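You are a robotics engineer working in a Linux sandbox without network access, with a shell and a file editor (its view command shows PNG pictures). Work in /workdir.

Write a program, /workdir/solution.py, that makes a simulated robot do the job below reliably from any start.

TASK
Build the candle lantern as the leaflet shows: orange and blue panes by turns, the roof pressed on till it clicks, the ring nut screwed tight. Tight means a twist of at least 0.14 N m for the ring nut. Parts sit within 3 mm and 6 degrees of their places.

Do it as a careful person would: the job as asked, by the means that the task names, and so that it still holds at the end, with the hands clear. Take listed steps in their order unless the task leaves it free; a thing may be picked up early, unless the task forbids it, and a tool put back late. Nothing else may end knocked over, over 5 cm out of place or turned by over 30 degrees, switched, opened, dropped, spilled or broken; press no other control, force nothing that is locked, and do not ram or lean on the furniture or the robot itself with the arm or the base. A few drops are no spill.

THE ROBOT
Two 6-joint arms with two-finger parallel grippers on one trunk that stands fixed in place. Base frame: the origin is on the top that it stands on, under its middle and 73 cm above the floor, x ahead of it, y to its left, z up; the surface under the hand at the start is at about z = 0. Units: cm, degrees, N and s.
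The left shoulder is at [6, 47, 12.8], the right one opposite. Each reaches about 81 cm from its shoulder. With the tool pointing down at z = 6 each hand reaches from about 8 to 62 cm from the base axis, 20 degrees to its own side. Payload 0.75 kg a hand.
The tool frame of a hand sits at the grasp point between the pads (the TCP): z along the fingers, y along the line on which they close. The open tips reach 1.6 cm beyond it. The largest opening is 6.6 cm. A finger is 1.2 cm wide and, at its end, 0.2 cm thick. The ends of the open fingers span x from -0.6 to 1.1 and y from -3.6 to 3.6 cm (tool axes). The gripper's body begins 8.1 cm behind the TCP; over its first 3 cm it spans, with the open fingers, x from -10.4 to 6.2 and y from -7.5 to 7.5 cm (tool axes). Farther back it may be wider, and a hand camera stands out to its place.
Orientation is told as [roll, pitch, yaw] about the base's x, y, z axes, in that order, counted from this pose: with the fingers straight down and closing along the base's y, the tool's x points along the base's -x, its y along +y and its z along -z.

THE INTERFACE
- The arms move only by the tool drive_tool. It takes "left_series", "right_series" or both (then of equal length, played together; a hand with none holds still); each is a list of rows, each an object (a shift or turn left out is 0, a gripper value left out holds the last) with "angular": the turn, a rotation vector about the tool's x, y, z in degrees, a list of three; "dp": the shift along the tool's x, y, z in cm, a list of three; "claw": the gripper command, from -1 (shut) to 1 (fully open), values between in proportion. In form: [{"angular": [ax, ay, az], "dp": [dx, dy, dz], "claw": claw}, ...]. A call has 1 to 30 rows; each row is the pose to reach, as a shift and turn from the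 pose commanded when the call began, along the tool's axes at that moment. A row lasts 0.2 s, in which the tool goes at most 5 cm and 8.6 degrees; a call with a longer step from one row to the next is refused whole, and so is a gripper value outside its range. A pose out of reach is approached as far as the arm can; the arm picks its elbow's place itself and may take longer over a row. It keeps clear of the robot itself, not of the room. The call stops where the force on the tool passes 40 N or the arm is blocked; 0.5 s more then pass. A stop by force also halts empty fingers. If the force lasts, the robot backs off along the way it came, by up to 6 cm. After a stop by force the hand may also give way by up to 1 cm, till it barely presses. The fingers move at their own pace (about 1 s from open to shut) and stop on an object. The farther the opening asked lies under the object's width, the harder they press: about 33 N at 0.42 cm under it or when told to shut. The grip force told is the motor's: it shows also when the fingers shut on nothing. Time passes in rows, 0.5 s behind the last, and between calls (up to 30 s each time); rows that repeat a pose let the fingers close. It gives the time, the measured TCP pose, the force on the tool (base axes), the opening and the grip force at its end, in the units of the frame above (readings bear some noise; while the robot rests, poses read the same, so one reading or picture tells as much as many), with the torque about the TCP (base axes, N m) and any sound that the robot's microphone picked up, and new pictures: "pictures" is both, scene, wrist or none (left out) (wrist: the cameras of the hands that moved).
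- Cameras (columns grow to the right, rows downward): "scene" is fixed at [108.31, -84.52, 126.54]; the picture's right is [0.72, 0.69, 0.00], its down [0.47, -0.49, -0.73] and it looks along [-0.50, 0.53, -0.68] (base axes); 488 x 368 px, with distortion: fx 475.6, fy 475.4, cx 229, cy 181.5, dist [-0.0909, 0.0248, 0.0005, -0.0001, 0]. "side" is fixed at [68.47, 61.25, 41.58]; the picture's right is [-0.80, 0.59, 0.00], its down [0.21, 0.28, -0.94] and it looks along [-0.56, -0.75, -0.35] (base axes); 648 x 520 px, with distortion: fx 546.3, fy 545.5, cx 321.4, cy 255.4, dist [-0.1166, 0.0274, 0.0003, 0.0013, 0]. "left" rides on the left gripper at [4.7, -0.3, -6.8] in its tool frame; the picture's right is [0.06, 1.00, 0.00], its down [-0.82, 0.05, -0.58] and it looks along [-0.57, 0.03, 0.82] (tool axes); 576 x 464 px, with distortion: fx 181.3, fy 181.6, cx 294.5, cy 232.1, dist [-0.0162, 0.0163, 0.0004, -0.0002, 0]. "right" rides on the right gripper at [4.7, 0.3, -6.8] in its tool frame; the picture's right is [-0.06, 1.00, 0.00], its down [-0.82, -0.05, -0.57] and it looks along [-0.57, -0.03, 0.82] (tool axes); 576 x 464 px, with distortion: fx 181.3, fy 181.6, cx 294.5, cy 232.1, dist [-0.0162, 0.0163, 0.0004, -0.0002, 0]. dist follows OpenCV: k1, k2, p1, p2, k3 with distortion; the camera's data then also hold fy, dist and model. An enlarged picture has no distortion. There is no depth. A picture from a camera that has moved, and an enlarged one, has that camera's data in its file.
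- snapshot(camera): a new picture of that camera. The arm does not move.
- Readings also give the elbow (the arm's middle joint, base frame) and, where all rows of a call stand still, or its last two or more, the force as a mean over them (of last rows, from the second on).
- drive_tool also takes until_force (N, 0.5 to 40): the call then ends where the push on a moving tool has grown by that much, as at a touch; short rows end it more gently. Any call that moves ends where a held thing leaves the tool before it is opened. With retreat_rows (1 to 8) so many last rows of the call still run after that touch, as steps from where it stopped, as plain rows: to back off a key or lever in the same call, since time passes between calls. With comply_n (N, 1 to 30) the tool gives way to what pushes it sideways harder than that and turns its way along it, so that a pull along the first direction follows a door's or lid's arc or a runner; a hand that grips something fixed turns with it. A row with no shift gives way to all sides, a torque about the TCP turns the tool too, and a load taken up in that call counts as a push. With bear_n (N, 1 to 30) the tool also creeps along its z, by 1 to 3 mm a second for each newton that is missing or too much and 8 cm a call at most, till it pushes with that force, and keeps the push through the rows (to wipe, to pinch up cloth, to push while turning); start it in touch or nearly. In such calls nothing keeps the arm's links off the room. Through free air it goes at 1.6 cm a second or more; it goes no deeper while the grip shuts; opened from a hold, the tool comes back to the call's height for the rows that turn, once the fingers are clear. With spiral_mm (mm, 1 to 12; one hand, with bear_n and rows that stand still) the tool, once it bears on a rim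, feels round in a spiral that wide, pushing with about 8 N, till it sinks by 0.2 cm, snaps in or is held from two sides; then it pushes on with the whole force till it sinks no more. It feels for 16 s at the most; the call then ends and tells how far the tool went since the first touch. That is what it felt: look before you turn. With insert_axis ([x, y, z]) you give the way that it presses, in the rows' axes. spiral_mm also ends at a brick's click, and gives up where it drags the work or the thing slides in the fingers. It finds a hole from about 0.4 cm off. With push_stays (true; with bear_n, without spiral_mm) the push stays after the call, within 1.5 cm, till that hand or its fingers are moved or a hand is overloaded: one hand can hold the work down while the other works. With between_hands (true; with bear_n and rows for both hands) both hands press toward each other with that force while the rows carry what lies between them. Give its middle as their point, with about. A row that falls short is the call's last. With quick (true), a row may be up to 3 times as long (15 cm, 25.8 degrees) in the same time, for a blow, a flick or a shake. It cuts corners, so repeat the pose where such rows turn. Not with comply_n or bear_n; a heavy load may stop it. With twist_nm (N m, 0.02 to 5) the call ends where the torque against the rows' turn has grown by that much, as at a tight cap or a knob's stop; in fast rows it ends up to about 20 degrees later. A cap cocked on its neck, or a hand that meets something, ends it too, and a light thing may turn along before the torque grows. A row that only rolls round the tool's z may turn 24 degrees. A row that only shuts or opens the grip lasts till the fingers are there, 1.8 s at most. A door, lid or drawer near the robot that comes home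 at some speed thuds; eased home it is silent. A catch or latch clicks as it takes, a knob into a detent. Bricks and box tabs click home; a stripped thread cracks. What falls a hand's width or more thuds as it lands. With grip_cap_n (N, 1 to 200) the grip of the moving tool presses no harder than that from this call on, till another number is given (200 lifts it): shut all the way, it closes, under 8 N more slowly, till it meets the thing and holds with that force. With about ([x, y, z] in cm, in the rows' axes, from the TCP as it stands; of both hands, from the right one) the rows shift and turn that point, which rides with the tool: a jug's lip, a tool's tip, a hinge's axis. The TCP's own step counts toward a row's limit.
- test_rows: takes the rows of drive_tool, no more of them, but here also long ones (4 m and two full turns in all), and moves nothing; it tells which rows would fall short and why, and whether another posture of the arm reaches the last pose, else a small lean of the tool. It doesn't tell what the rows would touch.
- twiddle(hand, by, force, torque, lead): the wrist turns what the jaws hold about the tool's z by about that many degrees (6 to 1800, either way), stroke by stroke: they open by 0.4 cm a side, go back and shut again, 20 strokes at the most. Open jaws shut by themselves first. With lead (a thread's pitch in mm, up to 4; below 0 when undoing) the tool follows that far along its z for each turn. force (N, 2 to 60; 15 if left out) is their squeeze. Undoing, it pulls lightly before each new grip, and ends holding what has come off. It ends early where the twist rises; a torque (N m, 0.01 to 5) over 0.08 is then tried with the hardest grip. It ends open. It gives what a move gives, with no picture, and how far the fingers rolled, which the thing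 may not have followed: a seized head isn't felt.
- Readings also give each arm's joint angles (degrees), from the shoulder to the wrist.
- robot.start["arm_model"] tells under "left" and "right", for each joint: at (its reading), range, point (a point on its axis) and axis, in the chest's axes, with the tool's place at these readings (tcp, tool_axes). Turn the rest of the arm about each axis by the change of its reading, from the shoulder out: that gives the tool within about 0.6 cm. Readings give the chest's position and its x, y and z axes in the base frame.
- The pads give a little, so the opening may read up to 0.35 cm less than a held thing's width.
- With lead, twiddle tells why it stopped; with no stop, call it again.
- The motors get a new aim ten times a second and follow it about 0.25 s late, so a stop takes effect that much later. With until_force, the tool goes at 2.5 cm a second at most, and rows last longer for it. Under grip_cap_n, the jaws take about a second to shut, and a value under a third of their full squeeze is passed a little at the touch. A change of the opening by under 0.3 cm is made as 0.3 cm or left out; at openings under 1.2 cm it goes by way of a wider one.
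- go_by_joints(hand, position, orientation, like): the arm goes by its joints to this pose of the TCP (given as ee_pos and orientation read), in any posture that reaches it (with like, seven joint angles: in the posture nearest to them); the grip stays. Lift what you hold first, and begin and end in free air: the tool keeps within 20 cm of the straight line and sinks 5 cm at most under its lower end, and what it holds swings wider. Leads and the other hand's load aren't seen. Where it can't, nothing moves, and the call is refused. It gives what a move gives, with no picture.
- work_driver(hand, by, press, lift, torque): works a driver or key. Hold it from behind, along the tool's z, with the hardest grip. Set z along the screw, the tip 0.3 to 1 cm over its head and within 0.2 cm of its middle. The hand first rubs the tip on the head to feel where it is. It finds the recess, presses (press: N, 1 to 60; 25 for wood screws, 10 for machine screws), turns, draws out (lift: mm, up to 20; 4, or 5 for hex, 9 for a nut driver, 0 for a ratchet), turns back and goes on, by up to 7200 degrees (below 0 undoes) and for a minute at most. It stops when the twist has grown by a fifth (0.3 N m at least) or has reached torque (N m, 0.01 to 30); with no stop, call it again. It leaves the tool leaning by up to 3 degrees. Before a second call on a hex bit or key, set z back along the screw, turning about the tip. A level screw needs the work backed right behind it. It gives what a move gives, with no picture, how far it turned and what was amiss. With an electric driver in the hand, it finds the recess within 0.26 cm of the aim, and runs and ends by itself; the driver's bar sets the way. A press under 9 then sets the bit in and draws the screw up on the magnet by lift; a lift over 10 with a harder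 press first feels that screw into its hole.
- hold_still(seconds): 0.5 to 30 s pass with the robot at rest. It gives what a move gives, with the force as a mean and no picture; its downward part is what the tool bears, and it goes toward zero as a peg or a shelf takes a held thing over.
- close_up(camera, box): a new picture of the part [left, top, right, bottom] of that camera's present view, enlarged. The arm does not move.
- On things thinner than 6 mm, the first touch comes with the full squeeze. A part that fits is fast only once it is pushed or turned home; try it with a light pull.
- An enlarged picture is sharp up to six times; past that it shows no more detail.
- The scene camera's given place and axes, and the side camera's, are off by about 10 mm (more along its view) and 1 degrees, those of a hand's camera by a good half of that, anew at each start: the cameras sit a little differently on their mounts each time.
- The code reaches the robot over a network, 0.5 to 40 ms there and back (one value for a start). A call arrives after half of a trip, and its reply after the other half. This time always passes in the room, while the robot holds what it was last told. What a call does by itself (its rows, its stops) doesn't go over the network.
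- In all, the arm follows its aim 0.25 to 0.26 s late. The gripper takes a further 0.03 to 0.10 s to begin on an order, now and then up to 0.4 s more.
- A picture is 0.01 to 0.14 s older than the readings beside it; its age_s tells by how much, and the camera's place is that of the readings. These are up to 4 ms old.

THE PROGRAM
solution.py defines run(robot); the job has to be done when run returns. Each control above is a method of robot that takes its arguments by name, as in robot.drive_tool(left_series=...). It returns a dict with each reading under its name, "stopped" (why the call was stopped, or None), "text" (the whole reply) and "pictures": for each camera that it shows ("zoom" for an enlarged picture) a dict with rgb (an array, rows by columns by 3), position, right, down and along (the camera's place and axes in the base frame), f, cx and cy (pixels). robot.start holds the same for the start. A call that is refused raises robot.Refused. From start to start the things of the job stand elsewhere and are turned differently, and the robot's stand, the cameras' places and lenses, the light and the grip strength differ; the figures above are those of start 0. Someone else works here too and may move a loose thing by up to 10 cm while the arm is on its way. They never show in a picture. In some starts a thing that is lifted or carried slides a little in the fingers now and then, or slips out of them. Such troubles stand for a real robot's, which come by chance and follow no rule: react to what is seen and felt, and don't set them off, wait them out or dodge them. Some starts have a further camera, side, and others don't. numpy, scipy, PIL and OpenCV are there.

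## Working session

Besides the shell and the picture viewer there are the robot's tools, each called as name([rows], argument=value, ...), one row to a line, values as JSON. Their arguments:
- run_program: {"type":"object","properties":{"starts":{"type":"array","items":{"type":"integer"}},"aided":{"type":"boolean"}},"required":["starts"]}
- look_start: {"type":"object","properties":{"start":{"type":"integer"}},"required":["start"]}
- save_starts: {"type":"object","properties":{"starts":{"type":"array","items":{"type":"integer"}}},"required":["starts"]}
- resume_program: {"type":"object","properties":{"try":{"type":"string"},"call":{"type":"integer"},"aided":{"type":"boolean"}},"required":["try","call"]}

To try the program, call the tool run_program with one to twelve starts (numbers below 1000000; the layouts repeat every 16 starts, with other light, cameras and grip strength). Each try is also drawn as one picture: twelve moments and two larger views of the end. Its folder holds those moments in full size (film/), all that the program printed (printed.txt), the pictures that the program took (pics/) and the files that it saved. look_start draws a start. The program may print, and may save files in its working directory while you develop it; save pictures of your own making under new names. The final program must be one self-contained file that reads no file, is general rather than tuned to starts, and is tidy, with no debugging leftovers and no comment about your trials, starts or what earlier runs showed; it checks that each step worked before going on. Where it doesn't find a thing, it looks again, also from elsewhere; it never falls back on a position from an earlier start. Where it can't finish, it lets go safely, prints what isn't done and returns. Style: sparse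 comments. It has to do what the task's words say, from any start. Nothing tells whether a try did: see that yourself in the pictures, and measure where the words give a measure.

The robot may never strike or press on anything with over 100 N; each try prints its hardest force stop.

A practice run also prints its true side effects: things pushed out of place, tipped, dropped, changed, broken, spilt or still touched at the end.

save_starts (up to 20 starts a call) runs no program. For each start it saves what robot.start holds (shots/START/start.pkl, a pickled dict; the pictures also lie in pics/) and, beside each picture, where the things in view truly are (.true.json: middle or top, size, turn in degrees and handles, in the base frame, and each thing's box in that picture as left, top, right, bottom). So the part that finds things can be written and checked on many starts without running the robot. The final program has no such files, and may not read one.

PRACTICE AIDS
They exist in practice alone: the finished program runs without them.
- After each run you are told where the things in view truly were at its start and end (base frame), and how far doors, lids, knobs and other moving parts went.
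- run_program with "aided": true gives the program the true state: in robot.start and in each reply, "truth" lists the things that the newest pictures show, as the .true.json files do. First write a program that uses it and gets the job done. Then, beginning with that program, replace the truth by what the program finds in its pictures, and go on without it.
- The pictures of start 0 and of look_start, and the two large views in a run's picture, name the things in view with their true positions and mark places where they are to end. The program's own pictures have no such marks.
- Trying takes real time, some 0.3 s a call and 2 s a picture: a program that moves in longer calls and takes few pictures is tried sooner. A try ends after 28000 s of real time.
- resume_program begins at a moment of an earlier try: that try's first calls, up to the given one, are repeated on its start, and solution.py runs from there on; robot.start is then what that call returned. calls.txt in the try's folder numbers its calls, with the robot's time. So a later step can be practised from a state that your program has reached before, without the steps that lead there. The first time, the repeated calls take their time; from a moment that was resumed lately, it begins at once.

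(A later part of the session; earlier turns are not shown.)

```bash
cd /workdir && cat src/i_handle.py
```

```text
# ---------------------------------------------------------------- handling

IN_HAND = (0.25, 0.08, 0.25, 1.2, 4.0, 1.2)
STEADY = (0.08, 0.03, 0.08, 0.5, 1.2, 0.4)
SLIPPED = (0.8, 0.1, 0.8, 1.5, 14.0, 2.0)
SEATED = (0.03, 0.03, 0.03, 0.3, 0.3, 0.3)
CLEAR_OF_FRAME = FRAME_TOP + 1.2

Hold = namedtuple('Hold', 'height width yaws lying_at lying_width')
ALL_ROUND = range(0, 360, 30)
HOLDS = {HOLDER: Hold(5.3, 2.88, ALL_ROUND, 0.9, 3.18), CANDLE: Hold(5.3, 2.2, ALL_ROUND, 1.3, 2.2),
         PANE: Hold(9.8, 0.3, (0, 180), 3.0, 5.9), ROOF: Hold(6.6, 3.76, ALL_ROUND, None, None),
         NUT: Hold(3.7, 0.49, (0, 180), 0.7, 2.68)}


def opening_for(width):
    return min(width + (1.8 if width < 1 else 2.2), OPEN)


def by_the_top(shape, base=0.0):
    """Grasps from above, in the part's axes, and the width between the fingers."""
    hold = HOLDS[shape]
    return [pose(Z * (base + hold.height), down(yaw)) for yaw in hold.yaws], hold.width


def by_the_side(part):
    """Grasps across a lying part, with the fingertips just over the table, and the width between the fingers."""
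    hold, grasps = HOLDS[part.shape], []
    point, yaw = apply(part.pose, Z * hold.lying_at), heading(part.pose[:3, 2])
    for flip, lean, roll in product((0, 180), (0, 15, -15, 30, -30), (0,) if part.shape is PANE else (0, 11, -11)):
        T = pose(point, down(yaw + flip) @ turn(Y, lean) @ turn(X, roll))
        lowest = apply(T, fingers(round(opening_for(hold.lying_width), 1)).points)[:, 2].min()
        grasps.append(inv(part.pose) @ T @ pose(Z * (0.3 - lowest) / T[2, 2]))
    return grasps, hold.lying_width


class Handler(Searcher):
    def gap(self, hand, path, ignore=(), opening=None):
        obstacles = self.obstacles(hand, (*ignore, hand.other))
        return min(self.clearance(hand, q, obstacles, opening, table=False) for q in path[::-2])

    def best_grasp(self, hand, thing, grasps, width, rise=6.5):
        """The grasp that has the most room, with its worth; after a setback, chance has a say."""
        options = [(-np.inf, None)]
        for grasp in grasps:
            T = thing.pose @ grasp
            path = hand.line(T @ pose(-Z * rise), T)
            gap = 0 if path is None else self.gap(hand, path, (thing, thing.parent), opening_for(width))
            if gap > 0.3:
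                awkward = abs(path[0, 5]) / 150 + angle_between(T[:3, 2], -Z) / 35 + 3 * (-0.7 < grasp[2, 2] < -0.1)
                options.append((min(gap, 2.5) - awkward + self.random.uniform() * min(self.setbacks, 2), grasp))
        return max(options, key=lambda option: option[0])

    def clasp(self, hand, thing, grasps, width, rise=6.5):
        """Shut the fingers on a thing, with a last look from just before it."""
        hand.grip(opening_for(width))
        grasp = self.best_grasp(hand, thing, grasps, width, rise)[1] if len(grasps) > 1 else grasps[0]
        q = None if grasp is None else hand.joints_for(thing.pose @ grasp @ pose(-Z * rise), bend=10.0)
        if q is None:
            raise Trouble(f'no room to grasp the {thing.name}')
        self.go(hand, q)
        if not self.sight(hand, thing, *((IN_HAND, SLIPPED) if thing is hand.other.held else (NUDGED, ROUGH))):
            raise Trouble(f'the {thing.name} is not to be seen') if thing is hand.other.held else Missing(thing)
        T = thing.pose @ grasp
        hand.slide(T @ pose(-Z * 2.8))
        hand.slide(T, 1.0)
        hand.settle(T, tolerance=(0.08, 0.08, 0.15, 1.2, 1.2, 1.5), tries=4)
        if thing.shape is PANE and thing.middle[2] < 1:
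            hand.press(lambda: False, 12)
        self.shut(hand, thing, width)

    def shut(self, hand, thing, width):
        hand.width = width
        hand.grip(0)
        if not hand.gripping:
            raise Trouble(f'the fingers missed the {thing.name}') if thing is hand.other.held else Missing(thing)

    def seize(self, hand, part, grasps, width):
        self.clasp(hand, part, grasps, width)
        held = inv(hand.pose) @ part.pose
        held[1, 3] -= apply(held, apply(inv(held), Z)[2] * Z)[1]
        part.put(hand, held, IN_HAND)
        hand.held, part.slot = part, None

    def let_go(self, hand, rise):
        hand.grip(min(hand.width + 0.7, OPEN))
        hand.rise(rise)

    def hand_over(self, giver):
        """Pass a part that was picked up lying to the other hand, which takes it by its top."""
        taker, part, options = giver.other, giver.held, []
        grasps, width = by_the_top(part.shape)
        self.sight(giver, part, IN_HAND, SLIPPED)
        if part.place.value[2, 2] < -0.17:
            self.set_down(giver)
            raise Missing(part)
        for _ in range(3000 // len(grasps)):
            x, y, z, azimuth, tilt, roll = self.random.uniform((16, -8, 20, -45, 15, 0), (36, 8, 34, 45, 75, 360))
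            T = pose((x, y, z), turn(toward(azimuth), -giver.sign * tilt) @ down(roll))
            q = giver.joints_for(T)
            for grasp in grasps if q is not None else ():
                path = [taker.joints_for(T @ part.place.value @ grasp @ pose(-Z * back)) for back in (6.5, 0)]
                if all(p is not None for p in path):
                    joints = np.array([q, *path])
                    options.append((np.abs(joints[:, 3]).max() + np.abs(joints[:, 5]).sum() / 10
                                    - joints[:, 4].min() - min(joints[:, 2].min(), 70) / 2, q, path, grasp))
        for _, q, path, grasp in sorted(options, key=lambda option: option[0])[:150]:
            if (self.clearance(giver, q, self.obstacles(giver, (taker,))) > 3
                    and self.gap(taker, path[::-1], (part,), OPEN) > 3
                    and self.clearance(taker, path[1], giver.body(q)[1:], opening_for(width)) > 1):
                break
        else:
            raise Trouble('no room to change hands')
        self.park(taker)
        self.go(giver, q)
        self.sight(giver, part, STEADY, SLIPPED)
        self.seize(taker, part, [grasp], width)
        giver.held = None
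        giver.grip(min(giver.opening + 1.5, OPEN))
        giver.slide(giver.pose @ pose(-Z * 7))

    def set_down(self, hand):
        """Put the held part on a free piece of the table, upright if it is held by its top."""
        part, obstacles = hand.held, self.obstacles(hand, [hand.other])
        held = part.place.value
        axis = DOWN @ held[:3, 2]
        R = align(axis, Z if axis[2] > 0.7 else axis * [1, 1, 0]) @ DOWN
        height = -apply(pose(R=R) @ held, part.shape.points)[:, 2].min()
        spots = [np.array([x, hand.sign * y, height]) for x in range(12, 36, 3) for y in range(0, 36, 3)]
        for spot, yaw in product(sorted(spots, key=lambda spot: norm(spot - (22, hand.sign * 18, 0))), (-45, -135)):
            T = pose(spot, turn(Z, hand.sign * yaw) @ R)
            path = hand.line(pose(Z * 5) @ T, T)
            if path is not None and all(self.clearance(hand, q, obstacles, table=False) > 4 for q in path[::2]):
                self.go(hand, path[0])
                hand.slide(pose(Z * 0.5) @ T, 1.0)
                hand.press(lambda: False, 14)
                part.put(None, part.pose, ROUGH)
                hand.held = None
                return self.let_go(hand, 6)
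        raise Trouble(f'no free place for the {part.name}')

    # ---- the frame has to stand within reach of the arm that works on it

    def bring(self, hand, points, anyway=False):
        """Drag the frame to where the hand reaches these points of it, away from the loose parts."""
        frame = self.frame
        here = frame.pose[:3, 3] * [1, 1, 0]

        def within(spot, bend):
            yaw = heading(spot - hand.arm.shoulder)
            return all(hand.joints_for(pose(point + spot - here, down(yaw)), bend) is not None
                       for point in apply(frame.pose, points))

        if within(here, 27) and norm(here) > 15 and not anyway:
            return
        loose = [t for t in self.things if t.found and t.parent is None and t is not frame]
        skin = np.vstack([FIXTURES.skin] + [apply(t.pose, t.bulk.skin) for t in loose])
        skin = apply(inv(frame.pose), skin[skin[:, 2] < FRAME_TOP] * [1, 1, 0] + 0.5 * Z)
        room = min(1.5, FRAME_BULK.distance(skin).min() - 0.1)

        def cost(spot):
            crowding = sum(max((12 if t.upright else 16) - norm(t.middle[:2] - spot[:2]), 0) for t in loose if t.colour)
            return 0.3 * norm(spot - here) + 0.2 * abs(spot[0] - 19) + crowding + 4 * (not within(spot, 35))

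        spots = [np.array([x, y, 0.0]) for x in range(12, 36) for y in range(-20, 21) if np.hypot(x, y) > 16]
        for spot in sorted((spot for spot in spots if within(spot, 29) and norm(spot - here) > 1), key=cost):
            shift = frame.pose[:3, :3].T @ (spot - here)
            if all(FRAME_BULK.distance(skin - shift * s).min() > room for s in np.linspace(1, 0, 12)):
                if self.drag(spot - here):
                    return
        raise Trouble('no free place for the frame')

    def drag(self, shift):
        frame, options = self.frame, []
        inside = [t for t in self.things if t.parent is frame]
        glazed = [round(heading(t.place.value[:3, 3]) / 60) % 6 for t in inside if t.shape is PANE]
        holds = [(spin(Z, 60 * side) @ pose((5.92, 0, RAIL_TOP + 0.6), down(yaw)), 0.5 if side in glazed else 0.2)
                 for side, yaw in product(range(6), (90, -90))]
        if frame.shape is LANTERN:
            grasps, width = by_the_top(ROOF, ROOF_SEAT)
            holds = [(grasp, width) for grasp in grasps]
        for hand, (grasp, width) in product([hand for hand in self.hands if hand.held is None], holds):
            T = frame.pose @ grasp
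            paths = [hand.line(a, b, 3.0) for a, b in ((pose(Z * 6.5) @ T, T), (T, pose(shift) @ T),
                                                       (pose(shift) @ T, pose(shift + Z * 4) @ T))]
            if all(path is not None for path in paths):
                path = np.vstack(paths)
                gap = self.gap(hand, path, (frame, *inside), opening_for(width))
                if gap > 1.0:
                    ease = min(path[:, 2].min(), 60) / 15 - np.abs(path[:, 5]).max() / 200 - 6 * width
                    options.append((min(gap, 3) + ease + self.random.uniform() * self.setbacks, hand, grasp, width))
        if not options:
            return False
        _, hand, grasp, width = max(options, key=lambda option: option[0])
        self.park(hand.other)
        self.clasp(hand, frame, [grasp], width)
        start = hand.pose
        hand.follow(hand.line(pose(Z * 0.15) @ start, pose(shift + Z * 0.15) @ start), 0.8)
        frame.put(None, pose((hand.pose - start)[:3, 3] * [1, 1, 0]) @ frame.pose, NUDGED)
        hand.grip(opening_for(width))
        hand.rise(4)
        if not self.sight(hand, frame, (0.6, 0.6, 0.02, 0.1, 0.1, 5)):
            raise Missing(frame)
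        return True

    def fetch(self, part, points):
        """Get the part into a hand that holds it by its top and reaches these points of the frame."""
        if part.parent not in self.hands:
            if not part.upright and HOLDS[part.shape].lying_at is None:
                raise Lost(f'the {part.name} has fallen over')
            grasps, width = by_the_top(part.shape) if part.upright else by_the_side(part)
            worth = {hand: self.best_grasp(hand, part, grasps, width)[0] for hand in self.hands}
            fitter = {hand: hand if part.upright else hand.other for hand in self.hands}
            hand = max(self.hands, key=lambda h: worth[h] + fitter[h].sign * np.clip(self.frame.pose[1, 3], -1, 1))
            if worth[hand] == -np.inf:
                hand = self.left if part.middle[1] > 0 else self.right
            self.bring(fitter[hand], points, worth[hand] == -np.inf)
            if norm(hand.other.pose[:3, 3] - part.middle) < 22:
                self.park(hand.other)
            self.seize(hand, part, grasps, width)
            hand.rise(11 if part.shape is PANE and part.upright else 5)
        if part.place.value[2, 2] > -0.7:
            self.hand_over(part.parent)
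        self.bring(part.parent, points)
        return part.parent

    # ---- fitting a held part

    def best_seat(self, hand, seats, rise, lowest, roll):
        """Of the held part's equal poses in the frame, the one that suits the hand best, with the way down to it."""
        options, ignore = [], [self.frame] + [t for t in self.things if t.parent is self.frame]
        for seat in seats:
            T = self.frame.pose @ seat @ inv(hand.held.place.value)
            path = hand.line(pose(Z * rise) @ T, pose(Z * lowest) @ T, 2.0)
            if path is not None:
                gap = self.gap(hand, path, ignore)
                if gap > 0.5:
                    options.append((min(gap, 3.0) - abs(path[0, 5] - roll) / 150, seat, path))
        if not options:
            raise Trouble(f'the {hand.side} arm has no room over the frame')
        return max(options, key=lambda option: option[0])[1:]

    def post_watcher(self, hand, part, T, path, again=False):
        """Put the idle hand where it sees the part at T, clear of the working hand's path and not where it has failed.

        It looks across the working hand's line of sight or, when posted again, across its own last one.
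        """
        watcher, points, middle = hand.other, apply(T, part.shape.skin), apply(T, part.shape.middle)
        screens = hand.body(path[-1])[:2] + hand.body(path[0])[:2]
        screens += [(t.shape, t.pose) for t in self.things if t.found and t is not part]
        obstacles = self.obstacles(watcher, (hand,)) + hand.body(path[0]) + hand.body(path[-1])
        corners = apply(self.frame.pose, self.frame.bulk.points)
        known = middle - (watcher.eye() if again else hand.eye(path[0]))[0][:3, 3]

        def worth(q):
            way = watcher.eye(q)[0][:3, 3] - middle
            across = (1.5 if again else 0.4) * norm(np.cross(way, known)) / norm(way) / norm(known)
            if part.shape in (PANE, NUT):
                across = min(abs(way @ T[:3, 1]) / norm(way), 0.7)
            return (across + self.in_sight(watcher, q, points, screens) + 0.5 * self.in_sight(watcher, q, corners, [])
                    - 0.004 * norm(way) - 0.01 * np.sqrt(norm(q - watcher.q))
                    - sum(np.exp(-norm(q - old) / 25) for old in self.spent))

        if watcher.opening < OPEN - 0.3:
            watcher.grip(OPEN)
        options = [self.vantage(watcher, middle, distance, watcher.sign * azimuth, elevation, (0, lean, 0))
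                   for distance, azimuth, elevation, lean in self.random.uniform((22, -20, 14, -15), (42, 150, 48, 15), (200, 4))]
        options = [q for q in options + [watcher.q] if q is not None and watcher.first.inside(watcher.pixels(points, q), 10).all()]
        for q in sorted(options, key=worth, reverse=True):
            way = self.clearance(watcher, q, obstacles) > 3 and self.route(watcher, q)
            if way:
                if q is not watcher.q:
                    watcher.follow(way)
                return
        raise Trouble('no place from which to watch')

    def measure(self, hand, doubt, frame_doubt):
        """See the held part and the frame from both hands; tells whether the watching hand saw both."""
        part = hand.held
        view = self.look_at(hand.other, part, self.frame)
        if not (self.observe(self.frame, view, frame_doubt, ROUGH) and self.observe(part, view, doubt, SLIPPED)):
            return False
        view = self.look_at(hand, part, self.frame)
        self.observe(self.frame, view)
        self.observe(part, view)
        return True

    def off(self, part):
        """How far a part is from its seat, in the seat's axes."""
        return unscrew(inv(self.frame.pose @ part.seat) @ part.pose)

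    def over_seat(self, part, height):
        """The hand's pose that holds the part that far over its seat."""
        return pose(Z * height) @ self.frame.pose @ part.seat @ inv(part.place.value)

    def aim(self, hand, height):
        T = self.over_seat(hand.held, height)
        if norm(T[:3, 3] - hand.pose[:3, 3]) > 0.4 or norm(rotvec(T @ inv(hand.pose))) > 2:
            hand.slide(T, 1.0)

    def enter(self, part, seats, entry, lowest, roll=0, also=()):
        """Fetch a part and start it into its seat, which begins `entry` higher up. Gives the hand that holds it."""
        rise = max(CLEAR_OF_FRAME - seats[0][2, 3], entry + 1.2)
        hand = self.fetch(part, [apply(seat, Z * (rise + HOLDS[part.shape].height)) for seat in (seats[0], *also)])
        part.seat, path = self.best_seat(hand, seats, rise, lowest, roll)
        self.go(hand, path[0])
        for _ in range(4):
            hovering = pose(Z * (entry + 0.6)) @ self.frame.pose @ part.seat
            self.post_watcher(hand, part, hovering, path)
            if self.measure(hand, IN_HAND, NUDGED):
                if angle_between(part.place.value[:3, 2], -Z) > (30 if part.shape is PANE else 10):
                    self.set_down(hand)
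                    raise Missing(part)
                if part is self.roof:  # it hides the frame from the working hand's camera
                    self.post_watcher(hand, part, hovering, path, again=True)
                    self.measure(hand, STEADY, UNTOUCHED)
                if self.off(part)[2] > entry + 3:
                    self.aim(hand, rise)
                    self.aim(hand, entry + 0.9)
                    self.measure(hand, STEADY, UNTOUCHED)
                self.aim(hand, entry + 0.5)
                hand.dip(self.over_seat(part, entry), part.place.value[:3, 3])
                self.measure(hand, STEADY, NUDGED)
                if self.off(part)[2] < entry - 0.24 and norm(self.off(part)[:2]) < 0.45:
                    return hand
                hand.rise(1.3)
            self.spent.append(hand.other.q)
        raise Trouble(f'the {part.name} does not go in')
```

```bash
cd /workdir && cat src/j_job.py
```

```text
# ---------------------------------------------------------------- the job

NUT_SEAT = ROOF_SEAT + CHIMNEY_TOP
RING_TOP = 4.75
FIRM, TIGHT = 0.24, 0.34
WINDOW = [(x, 0, z) for x in np.linspace(-2.2, 2.2, 9) for z in np.linspace(1.5, 8.5, 9)]
OVER_PANE = [(x, 0, PANE_HEIGHT + z) for x in np.linspace(-2.4, 2.4, 15) for z in (0.4, 0.55)]
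HOLDER_AXIS = [Z * z for z in np.linspace(0.5, 4.8, 30)]
CANDLE_AXIS = [Z * z for z in np.linspace(2.4, 5.2, 30)]


class Builder(Handler):
    def survey(self):
        self.find(self.frame)
        self.calibrate()

    def take_stock(self):
        self.find(self.roof, *self.panes['orange'], *self.panes['blue'], self.holder, self.nut, self.candle)
        self.first_side = round((heading(self.right.arm.shoulder - self.frame.middle) - heading(self.frame.pose[:3, 0])) / 60)

    def leave(self, hand):
        """From here on the held part counts as sitting in the frame."""
        part, hand.held = hand.held, None
        part.put(self.frame, part.seat, SEATED)

    def views_of(self, part):
        """Pictures of a fitted part from one place after another, with the frame made out in each."""
        hand = min(self.hands, key=lambda h: norm(h.pose[:3, 3] - part.middle))
        for _ in range(3):
            self.post_watcher(hand, part, part.pose, [hand.q])
            view = self.look_at(hand.other, self.frame, part)
            if self.observe(self.frame, view, NUDGED, ROUGH):
                yield view
            self.spent.append(hand.other.q)

    def is_there(self, view, part, points, colour):
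        shown = self.shows(view, part, points, colour)
        return len(shown) > 5 and shown.mean() > 0.5

    def fit_upright(self, part, base, entry, axis, colour):
        """The holder on its peg, or the candle in the holder."""
        if part.parent is not self.frame:
            hand = self.enter(part, standing(range(30, 390, 60), base), entry, 0)
            hand.press(lambda: self.off(part)[2] < 0.2 and hand.force[2] > 14, 33)
            if self.off(part)[2] > 0.35:
                raise Trouble(f'the {part.name} does not go home')
            self.leave(hand)
            self.let_go(hand, CLEAR_OF_FRAME + 2 - hand.pose[2, 3])
        if not any(self.is_there(view, part, axis, colour) for view in self.views_of(part)):
            raise Missing(part)

    def fit_pane(self, pane):
        """Each colour takes every second side of the frame."""
        panes, first = self.panes[pane.colour], self.first_side + (pane.colour == 'blue')
        seats = [spin(Z, 60 * (first + 2 * k)) @ flat(SLOT_APOTHEM, 0, 90, FLOOR) for k in range(panes.index(pane), 3)]
        if pane.parent is not self.frame:
            hand = self.enter(pane, [seats[0], seats[0] @ spin(Z, 180)], FRAME_TOP - FLOOR, 2.0, also=seats[1:])
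            for height in (7.4, 5.6, 3.8, 2.0):
                self.aim(hand, height)
                if not hand.press(lambda: self.off(pane)[2] < height + 0.7, 28):
                    raise Trouble(f'the {pane.name} sticks in its slot')
            self.leave(hand)
            self.let_go(hand, 3.5)
        there = False
        for view in self.views_of(pane):
            if self.is_there(view, pane, WINDOW, pane.colour):
                there = True
                if not self.is_there(view, pane, OVER_PANE, pane.colour):
                    return
                self.push_home(view.hand.other, pane)
        raise Trouble(f'the {pane.name} stands proud') if there else Missing(pane)

    def push_home(self, hand, pane):
        """Bear on a pane's top edge with the shut fingertips."""
        tips = [pose(Z * (PANE_HEIGHT + 1.6), down(yaw)) for yaw in (90, -90)]
        grasp = self.best_grasp(hand, pane, tips, 0, rise=3.5)[1]
        if grasp is None:
            raise Trouble(f'no room to push the {pane.name} home')
        T = pane.pose @ grasp
        hand.grip(0)
        self.go(hand, hand.joints_for(pose(Z * 3.5) @ T, bend=10.0))
        hand.settle(pose(Z * 3) @ T)
        hand.press(lambda: hand.pose[2, 3] < T[2, 3] + 0.1, 25)
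        hand.rise(4)

    def seen_off(self, part, doubt):
        """How far from its seat a part on top of the frame is seen to be."""
        for view in self.views_of(part):
            if self.observe(part, view, doubt):
                return self.off(part)
        raise Missing(part)

    def nearest_hand(self):
        return self.left if self.frame.pose[1, 3] > 0 else self.right

    @property
    def roof_is_fast(self):
        """Whether the roof has clicked home and has not popped off since."""
        heard = ' '.join(self.sounds)
        return heard.rfind('snap') > heard.rfind('pop')

    def press_roof(self, hand):
        with suppress(Stopped):
            hand.press(lambda: self.roof_is_fast and hand.force[2] > 18, 37)

    def fit_roof(self):
        roof, frame = self.roof, self.frame
        if roof.parent is not frame or not self.roof_is_fast:
            self.sounds.clear()
            hand = self.enter(roof, standing(range(0, 360, 60), ROOF_SEAT), FRAME_TOP - ROOF_SEAT, 0)
            self.leave(hand)
            self.press_roof(hand)
            self.let_go(hand, 5)
        if not self.roof_is_fast:
            self.seen_off(roof, (0.5, 0.5, 0.4, 3, 3, 2))
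            raise Trouble('the roof has not clicked home')
        roof.put(frame, roof.seat, SEATED)
        frame.shape, frame.bulk = LANTERN, LANTERN_BULK
        self.things.remove(roof)

    def fit_nut(self):
        nut = self.nut
        if nut.parent is self.frame:
            hand = self.nearest_hand()
            self.clasp(hand, nut, *by_the_top(NUT, RING_TOP - HOLDS[NUT].height))
        else:
            hand = self.enter(nut, standing(range(0, 360, 30), NUT_SEAT), ROOF_SEAT + STUD_TOP - NUT_SEAT, 0, roll=-160)
            self.leave(hand)
            self.centre(hand)
            hand.press(lambda: False, 8)
        try:
            tight = self.screw_down(hand)
        finally:
            nut.seat = flat(0, 0, heading(-(inv(self.frame.pose) @ hand.pose)[:3, 0]), NUT_SEAT)
            nut.put(self.frame, nut.seat, (0.1, 0.1, 0.4, 2, 2, 5))
        self.let_go(hand, 5)
        if self.seen_off(nut, (0.1, 0.1, 0.1, 2, 2, 8))[2] > 0.28 or not tight:
            raise Trouble('the ring nut is not down and tight')
        if not self.roof_is_fast:
            raise Trouble('the roof has come loose')

    def centre(self, hand, height=None):
        """Stand the hand upright over the stud."""
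        top = apply(self.frame.pose, Z * NUT_SEAT)
        top[2] = hand.pose[2, 3] if height is None else top[2] + height
        hand.settle(pose(top, down(heading(-hand.pose[:3, 0]))), tolerance=(0.06, 0.06, 0.2, 0.8, 0.8, 3), tries=6)

    def screw_down(self, hand):
        """Turn the nut by strokes of the wrist. Tells whether it has come tight."""
        for stroke in range(26):
            if not self.roof_is_fast:
                self.press_roof(hand)
                hand.relax()
            snug = hand.wind(160) or stroke > 15
            if hand.q[5] > 120:
                hand.grip(4.6)
                hand.follow([hand.q - 180 * ROLL])
                self.centre(hand, RING_TOP + max(0.5 - 0.05 * stroke, 0))
                self.shut(hand, self.nut, HOLDS[NUT].width)
            if snug and self.tighten(hand):
                return True
        return False

    def tighten(self, hand):
        """Bear on the nut, so that the lantern stays, and turn on by small steps till the twist tells of a stop."""
        hand.press(lambda: False, hand.force[2] + 8)
        twists = []
        while len(twists) < 30 and hand.twist < TIGHT:
            hand.send([hand.aim + 1.2 * ROLL] * 2)
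            twists.append(hand.twist)
        return hand.twist >= TIGHT or np.median(twists[-10:]) > FIRM

    # ---- when a step goes wrong

    def back_out(self, hand):
        """Take note of a part that has slipped out, let go of what is not carried, and get into free air."""
        part = hand.held
        if part and not hand.gripping:
            if part.seat is not None and norm(self.off(part)[:2]) < 1.0:
                self.leave(hand)
            else:
                part.put(None, part.pose, ROUGH)
                hand.held, part.found = None, False
        if hand.held is None and hand.claw == -1:
            hand.grip(min(hand.opening + 0.9, OPEN))
        if hand.other.held and hand.held is None or hand.other.held is None or hand.pose[2, 2] < -0.9:
            for _ in range(5):
                path = hand.line(hand.pose, hand.pose @ pose(-Z * 3))
                if path is None or self.clearance(hand, hand.q, self.obstacles(hand)) > 1.0:
                    break
                hand.follow(path[1:], 1.0)
        hand.synchronise()

    def recover(self, trouble):
        for hand in sorted(self.hands, key=lambda h: h.held is not None):
            self.back_out(hand)
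        if self.setbacks == 4:
            for hand in self.hands:
                if hand.held:
                    self.set_down(hand)
        if self.first_side is not None:
            suspects = [t for t in self.things if t.colour and not t.found]
            suspects += [trouble.thing] if isinstance(trouble, Missing) else []
            for thing in dict.fromkeys([self.frame] + suspects):
                self.locate(thing)

    def persist(self, step, *arguments):
        trouble, self.spent = None, []
        for self.setbacks in range(8):
            try:
                if trouble:
                    self.recover(trouble)
                return step(*arguments)
            except Lost:
                raise
            except Trouble as error:
                print(f'Trying again: {error}.')
                trouble = error
        raise trouble

    def steps(self):
        yield 'finding the frame', self.survey
        yield 'finding the parts', self.take_stock
        yield 'the candle holder', self.fit_upright, self.holder, FLOOR, PEG_TOP - FLOOR, HOLDER_AXIS, 'brass'
        yield 'the candle', self.fit_upright, self.candle, FLOOR + CUP_FLOOR, HOLDER_TOP - CUP_FLOOR, CANDLE_AXIS, 'pale'
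        for colour, panes in self.panes.items():
            for k, pane in enumerate(panes):
                yield f'{colour} pane {k + 1}', self.fit_pane, pane
        yield 'the roof', self.fit_roof
        yield 'the ring nut', self.fit_nut

    def build(self):
        steps, self.first_side = list(self.steps()), None
        try:
            for hand in self.hands:
                hand.synchronise()
            while steps:
                self.persist(*steps[0][1:])
                steps.pop(0)
            print('The lantern is built.')
        except Trouble as trouble:
            print(f'Giving up: {trouble}. Not done: {", ".join(step[0] for step in steps)}.')
        for hand in self.hands:
            with suppress(Trouble):
                self.back_out(hand)
                if hand.held:
                    self.set_down(hand)
                self.park(hand)


def run(robot):
    Builder(robot).build()
```

```bash
cd /workdir && cat src/a_geom.py src/b_kin.py src/d_shapes.py src/e_belief.py
```

```text
"""Build the candle lantern: holder, candle, orange panes, blue panes, roof, ring nut.

Lengths are in cm, angles in degrees, poses are 4x4 matrices.
"""
from collections import namedtuple
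from contextlib import suppress
from functools import cached_property, lru_cache
from itertools import product

import cv2
import numpy as np
from scipy.spatial import ConvexHull
from scipy.spatial.transform import Rotation

X, Y, Z = np.eye(3)
norm = np.linalg.norm


def turn(axis, angle):
    return cv2.Rodrigues(np.asarray(axis, float) * np.radians(angle))[0]


def pose(p=(0, 0, 0), R=None):
    T = np.eye(4)
    T[:3, 3] = p
    if R is not None:
        T[:3, :3] = R
    return T


def spin(axis, angle):
    return pose(R=turn(axis, angle))


def flat(x, y, yaw=0.0, z=0.0):
    return pose((x, y, z), turn(Z, yaw))


def inv(T):
    return pose(-T[:3, :3].T @ T[:3, 3], T[:3, :3].T)


def apply(T, points):
    return np.asarray(points, float) @ T[:3, :3].T + T[:3, 3]


def rotvec(R):
    return Rotation.from_matrix(R[:3, :3]).as_rotvec(degrees=True)


def screw(d):
    return pose(d[:3], turn(d[3:], 1.0))


def unscrew(T):
    return np.r_[T[:3, 3], rotvec(T)]


def adjoint(T):
    """Takes a small shift and turn in T's own axes to the axes that T is given in."""
    R = T[:3, :3]
    return np.block([[R, np.radians(np.cross(T[:3, 3], R.T).T)], [np.zeros((3, 3)), R]])


def heading(v):
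    return np.degrees(np.arctan2(v[1], v[0]))


def toward(angle):
    return np.array([np.cos(np.radians(angle)), np.sin(np.radians(angle)), 0.0])


def wrap(angle, period=360.0):
    return (angle + period / 2) % period - period / 2


def angle_between(a, b):
    return np.degrees(np.arctan2(norm(np.cross(a, b)), np.dot(a, b)))


def align(a, b):
    """The smallest rotation that takes direction a to direction b."""
    axis = np.cross(a, b)
    return turn(axis / max(norm(axis), 1e-12), angle_between(a, b))


# ---------------------------------------------------------------- arm kinematics

DOWN = np.diag([-1.0, 1.0, -1.0])
UPPER_ARM, FOREARM, HAND = 30.594, 30.0, 19.97
UPPER_ARM_LEAN = 11.31
JOINT_RANGE = np.array([[-175, 175], [-104, 70], [2, 178], [-175, 175], [-105, 126], [-175, 175]], float)
TOOL_IN_WRIST = np.array([[0.0, 0.0, 1.0], [0.0, 1.0, 0.0], [-1.0, 0.0, 0.0]])


def down(yaw):
    return turn(Z, yaw) @ DOWN


class Kinematics:
    """Joints: waist, shoulder, elbow, forearm roll, wrist pitch, wrist roll."""

    def __init__(self, shoulder):
        self.shoulder = np.asarray(shoulder, float)

    def chain(self, q):
        """Tool pose, with a point and the direction of each joint axis."""
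        R1 = turn(Z, q[0])
        elbow = self.shoulder + R1 @ turn(Y, q[1] + UPPER_ARM_LEAN) @ Z * UPPER_ARM
        R3 = R1 @ turn(Y, q[1] + q[2] - 90)
        wrist = elbow + R3 @ X * FOREARM
        R4 = R3 @ turn(X, q[3])
        R6 = R4 @ turn(Y, q[4]) @ turn(X, q[5])
        points = np.array([self.shoulder, self.shoulder, elbow, wrist, wrist, wrist])
        axes = np.array([Z, R1[:, 1], R1[:, 1], R3[:, 0], R4[:, 1], R6[:, 0]])
        return pose(wrist + R6[:, 0] * HAND, R6 @ TOOL_IN_WRIST), points, axes

    def forward(self, q):
        return self.chain(q)[0]

    def inverse(self, T):
        """Joint angles with the elbow up and the wrist bent down, or None."""
        v = T[:3, 3] - HAND * T[:3, 2] - self.shoulder
        reach = norm(v)
        cosine = (reach ** 2 - UPPER_ARM ** 2 - FOREARM ** 2) / (2 * UPPER_ARM * FOREARM)
        if abs(cosine) >= 1:
            return None
        bend = np.arccos(cosine)
        lean = np.arctan2(norm(v[:2]), v[2]) - np.arctan2(FOREARM * np.sin(bend), UPPER_ARM + FOREARM * cosine)
        q = [heading(v), np.degrees(lean) - UPPER_ARM_LEAN, np.degrees(bend) + UPPER_ARM_LEAN]
        M = (turn(Z, q[0]) @ turn(Y, q[1] + q[2] - 90)).T @ T[:3, :3] @ TOOL_IN_WRIST.T
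        wrist = np.arctan2(M[1, 0], -M[2, 0]), np.arccos(np.clip(M[0, 0], -1, 1)), np.arctan2(M[0, 1], M[0, 2])
        return np.r_[q, np.degrees(wrist)]


# ---------------------------------------------------------------- shapes (origin under the middle, z up)

def box(xs, ys, zs):
    return [(x, y, z) for x in xs for y in ys for z in zs]


def lathe(*profile, sides=24):
    return [toward(360 * k / sides) * r + Z * z for r, z in profile for k in range(sides)]


def hexagon(*profile):
    return [toward(30 + 60 * k) * a / np.cos(np.pi / 6) + Z * z for a, z in profile for k in range(6)]


def around(pieces):
    return [apply(spin(Z, 60 * k), piece) for k in range(6) for piece in pieces]


def corner_strip(section, sign):
    return [(a, sign * s, z) for a, z in section for s in (2.51, a * np.tan(np.pi / 6))]


def ring(radius, tube, height, segments=16):
    def section(k):
        out = turn(Y, 360 * k / segments) @ X
        return [Z * height + out * (radius + tube * c) + Y * tube * s for c, s, _ in map(toward, range(0, 360, 45))]
    return [section(k) + section(k + 1) for k in range(segments)]


FLOOR, FRAME_TOP, RAIL_TOP, SLOT_APOTHEM = 1.4, 11.5, 11.2, 5.72
PEG_TOP, CUP_FLOOR, HOLDER_TOP, CANDLE_TOP, PANE_HEIGHT = 2.9, 3.4, 5.2, 5.48, 10.0
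PANE_PITCH, RACK_FLOOR, RACK_TOP = 4.0, 0.6, 2.6
ROOF_SEAT, CHIMNEY_TOP, STUD_TOP, RING_MIDDLE = 10.7, 7.37, 8.4, 3.22

STILE = (6.12, FLOOR), (5.92, FLOOR), (5.92, RAIL_TOP), (6.04, FRAME_TOP), (6.12, FRAME_TOP)
LIP = (5.32, FLOOR), (5.53, FLOOR), (5.53, RAIL_TOP), (5.39, FRAME_TOP), (5.32, FRAME_TOP)
FRAME = Solid([hexagon((6.93, 0), (6.93, 0.7), (6.38, FLOOR))] + around(
    [corner_strip(section, sign) for section in (STILE, LIP) for sign in (1, -1)]
    + [box((5.92, 6.12), (-2.51, 2.51), zs) for zs in ((FLOOR, 2.3), (10.4, RAIL_TOP))]
    + [np.add(lathe((0.23, FLOOR), (0.23, 11.1), (0.09, 11.4), sides=8), (SLOT_APOTHEM, 3.3, 0))]))
HOLDER = Solid([lathe((1.59, 0), (1.59, 1.85), (1.18, 2.25)), lathe((1.18, 2.25), (1.18, 3.05)),
                lathe((1.18, 3.05), (1.44, 3.4), (1.44, HOLDER_TOP))])
CANDLE = Solid([lathe((1.1, 0), (1.1, CANDLE_TOP), (0.15, 5.8))])
CANDLE_END = Solid([lathe((1.1, CANDLE_TOP - 0.1), (1.1, CANDLE_TOP))])
PANE = Solid([box((-2.95, 2.95), (-0.15, 0.15), (0, PANE_HEIGHT))])
RACK = Solid([box((-3.6, 3.6), (-5.4, 5.4), (0, RACK_TOP))])
ROOF = Solid([hexagon((6.6, 0), (6.6, 0.7)), hexagon((7.07, 0.7), (7.07, 0.92), (1.6, 4.6)),
              lathe((1.88, 4.0), (1.88, 6.97), (1.5, CHIMNEY_TOP))])
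NUT = Solid([lathe((1.34, 0), (1.34, 1.4), (0.55, 1.87), sides=16)] + ring(1.41, 0.245, RING_MIDDLE))

FRAME_BULK = Solid([hexagon((6.93, 0), (6.93, FLOOR))] + around([box((5.5, 6.12), (-3.3, 3.3), (0, FRAME_TOP))]))
ROOF_BULK = Solid([hexagon((7.05, 0), (7.05, 1.2), (1.6, 4.6)), lathe((1.9, 4), (1.9, STUD_TOP), sides=8)])
HOLDER_BULK = Solid([lathe((1.65, 0), (1.55, HOLDER_TOP), sides=8)])
CANDLE_BULK = Solid([lathe((1.15, 0), (1.15, 6.3), sides=8)])
NUT_BULK = Solid([lathe((1.4, 0), (1.4, 1.9), sides=8), box((-1.7, 1.7), (-0.25, 0.25), (1.9, 4.9))])
LANTERN, LANTERN_BULK = (Solid(frame.pieces + [piece + Z * ROOF_SEAT for piece in roof.pieces])
                         for frame, roof in ((FRAME, ROOF), (FRAME_BULK, ROOF_BULK)))

Kind = namedtuple('Kind', 'name colour shape bulk rests')


def standing(yaws, z=0.0):
    return [flat(0, 0, yaw, z) for yaw in yaws]


def lying(shape, radius, yaws=range(0, 360, 20), rolls=(0,)):
    laid = pose((-shape.middle[2], 0, radius), np.c_[Y, Z, X])
    return [spin(Z, yaw) @ laid @ spin(Z, roll) for yaw in yaws for roll in rolls]


KINDS = [Kind('frame', 'green', FRAME, FRAME_BULK, standing(range(0, 60, 10))),
         Kind('roof', 'green', ROOF, ROOF_BULK, standing(range(0, 60, 10))),
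         Kind('candle holder', 'brass', HOLDER, HOLDER_BULK, standing([0]) + lying(HOLDER, 1.55)),
         Kind('ring nut', 'brass', NUT, NUT_BULK, standing(range(0, 180, 30)) + lying(NUT, 1.35, rolls=(0, -40, 40))),
         Kind('candle', 'wax', CANDLE, CANDLE_BULK, standing([0]) + lying(CANDLE, 1.1))]
PANE_RESTS = standing(range(0, 180, 12), RACK_FLOOR) + lying(PANE, 0.15, range(0, 180, 12))

ARM_FOOT = [lathe((10.5, 0), (10.5, 2), sides=8), lathe((7.5, 0), (7, 9), (4.5, 16), sides=8)]
FIXTURES = Solid([lathe((5.0, 0), (5.0, 5.5), sides=12), lathe((4.0, 0), (3.5, 11), sides=12),
                  lathe((2.3, 10), sides=8) + list(np.add(lathe((2.6, 60), sides=8), (-9, 0, 0)))]
                 + [np.add(piece, (6, y, 0)) for piece in ARM_FOOT for y in (47, -47)])
LEAFLET = Solid([box((-35, -12), (-23, 23), (0,)) + box((-35, -22), (-23, 23), (27,))])

PALM = Solid([box((-3, 3), (-7.5, 7.5), (-11.3, -8.1)), box((3, 6.2), (-2, 2), (-11.3, -5.6)),
              box((-10.4, -3), (-3, 3), (-15.5, -9)), box((-3.2, 3.2), (-3.2, 3.2), (-22, -11.3))])
LINK = Solid([box((-FOREARM, 1), (-2.6, 2.6), (-2.6, 2.6))])


@lru_cache(maxsize=256)
def fingers(opening):
    """Both fingers in the tool's axes."""
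    section = box((-0.3, 0.75), (0, 0.25), (1.6,)) + box((-2.0, 2.2), (0, 3.7), (-5.4,))
    pieces = [section, box((-2.0, 2.2), (0, 4.0), (-8.1, -5.4))]
    return Solid([np.add(piece, (0, opening / 2, 0)) * (1, sign, 1) for piece in pieces for sign in (1, -1)])


# ---------------------------------------------------------------- what is known, and how well

class Unknown:
    """Six estimated numbers: a pose, or the offsets of an arm's joints."""

    def __init__(self, belief, value, spread):
        self.belief, self.value = belief, value
        self.span = slice(6 * len(belief.unknowns), 6 * len(belief.unknowns) + 6)
        belief.unknowns.append(self)
        belief.covariance = np.pad(belief.covariance, (0, 6))
        self.loosen(spread)

    def shift(self, step):
        self.value = self.value + step if self.value.ndim == 1 else self.value @ screw(step)

    def loosen(self, spread, axes=np.eye(3), keep=1.0):
        """Add doubt along and about `axes` (columns, in its own axes); `keep` scales what was there."""
        covariance, both = self.belief.covariance, np.kron(np.eye(2), axes)
        covariance[self.span] *= keep
        covariance[:, self.span] *= keep
        covariance[self.span, self.span] += both @ np.diag(np.square(spread)) @ both.T

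    def jacobian(self, twists):
        J = np.zeros((6, len(self.belief.covariance)))
        J[:, self.span] = twists
        return J


class Belief:
    """A Kalman filter over the arms' calibration and the poses of the things."""

    def __init__(self):
        self.unknowns, self.covariance = [], np.zeros((0, 0))

    def predict(self, eye, thing):
        """A thing's pose in a camera's axes, its covariance and its Jacobian. Both come as (pose, Jacobian)."""
        H = adjoint(inv(thing[0])) @ (thing[1] - eye[1])
        return inv(eye[0]) @ thing[0], H @ self.covariance @ H.T, H

    def update(self, H, spread, shift, information):
        gain = self.covariance @ H.T
        step = gain @ np.linalg.solve(spread, shift)
        self.covariance -= gain @ np.linalg.solve(np.eye(6) + information @ spread, information) @ gain.T
        self.covariance = (self.covariance + self.covariance.T) / 2
        for unknown in self.unknowns:
            unknown.shift(step[unknown.span])


class Thing:
    """A part or a rack. Its pose is kept relative to its parent: the table (None), a hand or another thing."""

    def __init__(self, belief, kind):
        self.name, self.colour, self.shape, self.bulk, self.rests = kind
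        self.place, self.parent, self.found = Unknown(belief, np.eye(4), np.zeros(6)), None, False
        self.slot = self.seat = None

    @property
    def pose(self):
        return self.place.value if self.parent is None else self.parent.pose @ self.place.value

    @property
    def middle(self):
        return apply(self.pose, self.shape.middle)

    @property
    def upright(self):
        return self.pose[2, 2] > 0.8

    def linearised(self):
        T = self.pose
        J = self.place.jacobian(adjoint(T))
        return T, J if self.parent is None else J + self.parent.linearised()[1]

    def put(self, parent, T, spread):
        self.parent, self.place.value, self.found = parent, T, True
        self.doubt(spread, keep=0.0)

    def doubt(self, spread, keep=1.0):
        """The spread is given in the parent's axes. Panes lean a little in their slots, and the nut rocks and rolls."""
        self.place.loosen(spread, self.place.value[:3, :3].T, keep)
        if any(spread) and self.shape is PANE:
            self.place.loosen((0, 0, 0, 0.7, 0.4, 0))
        if any(spread) and self.shape is NUT:
            self.place.loosen((0, 0.12, 0, 2, 0, 2 * spread[5] if self.parent is None else 0))
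```

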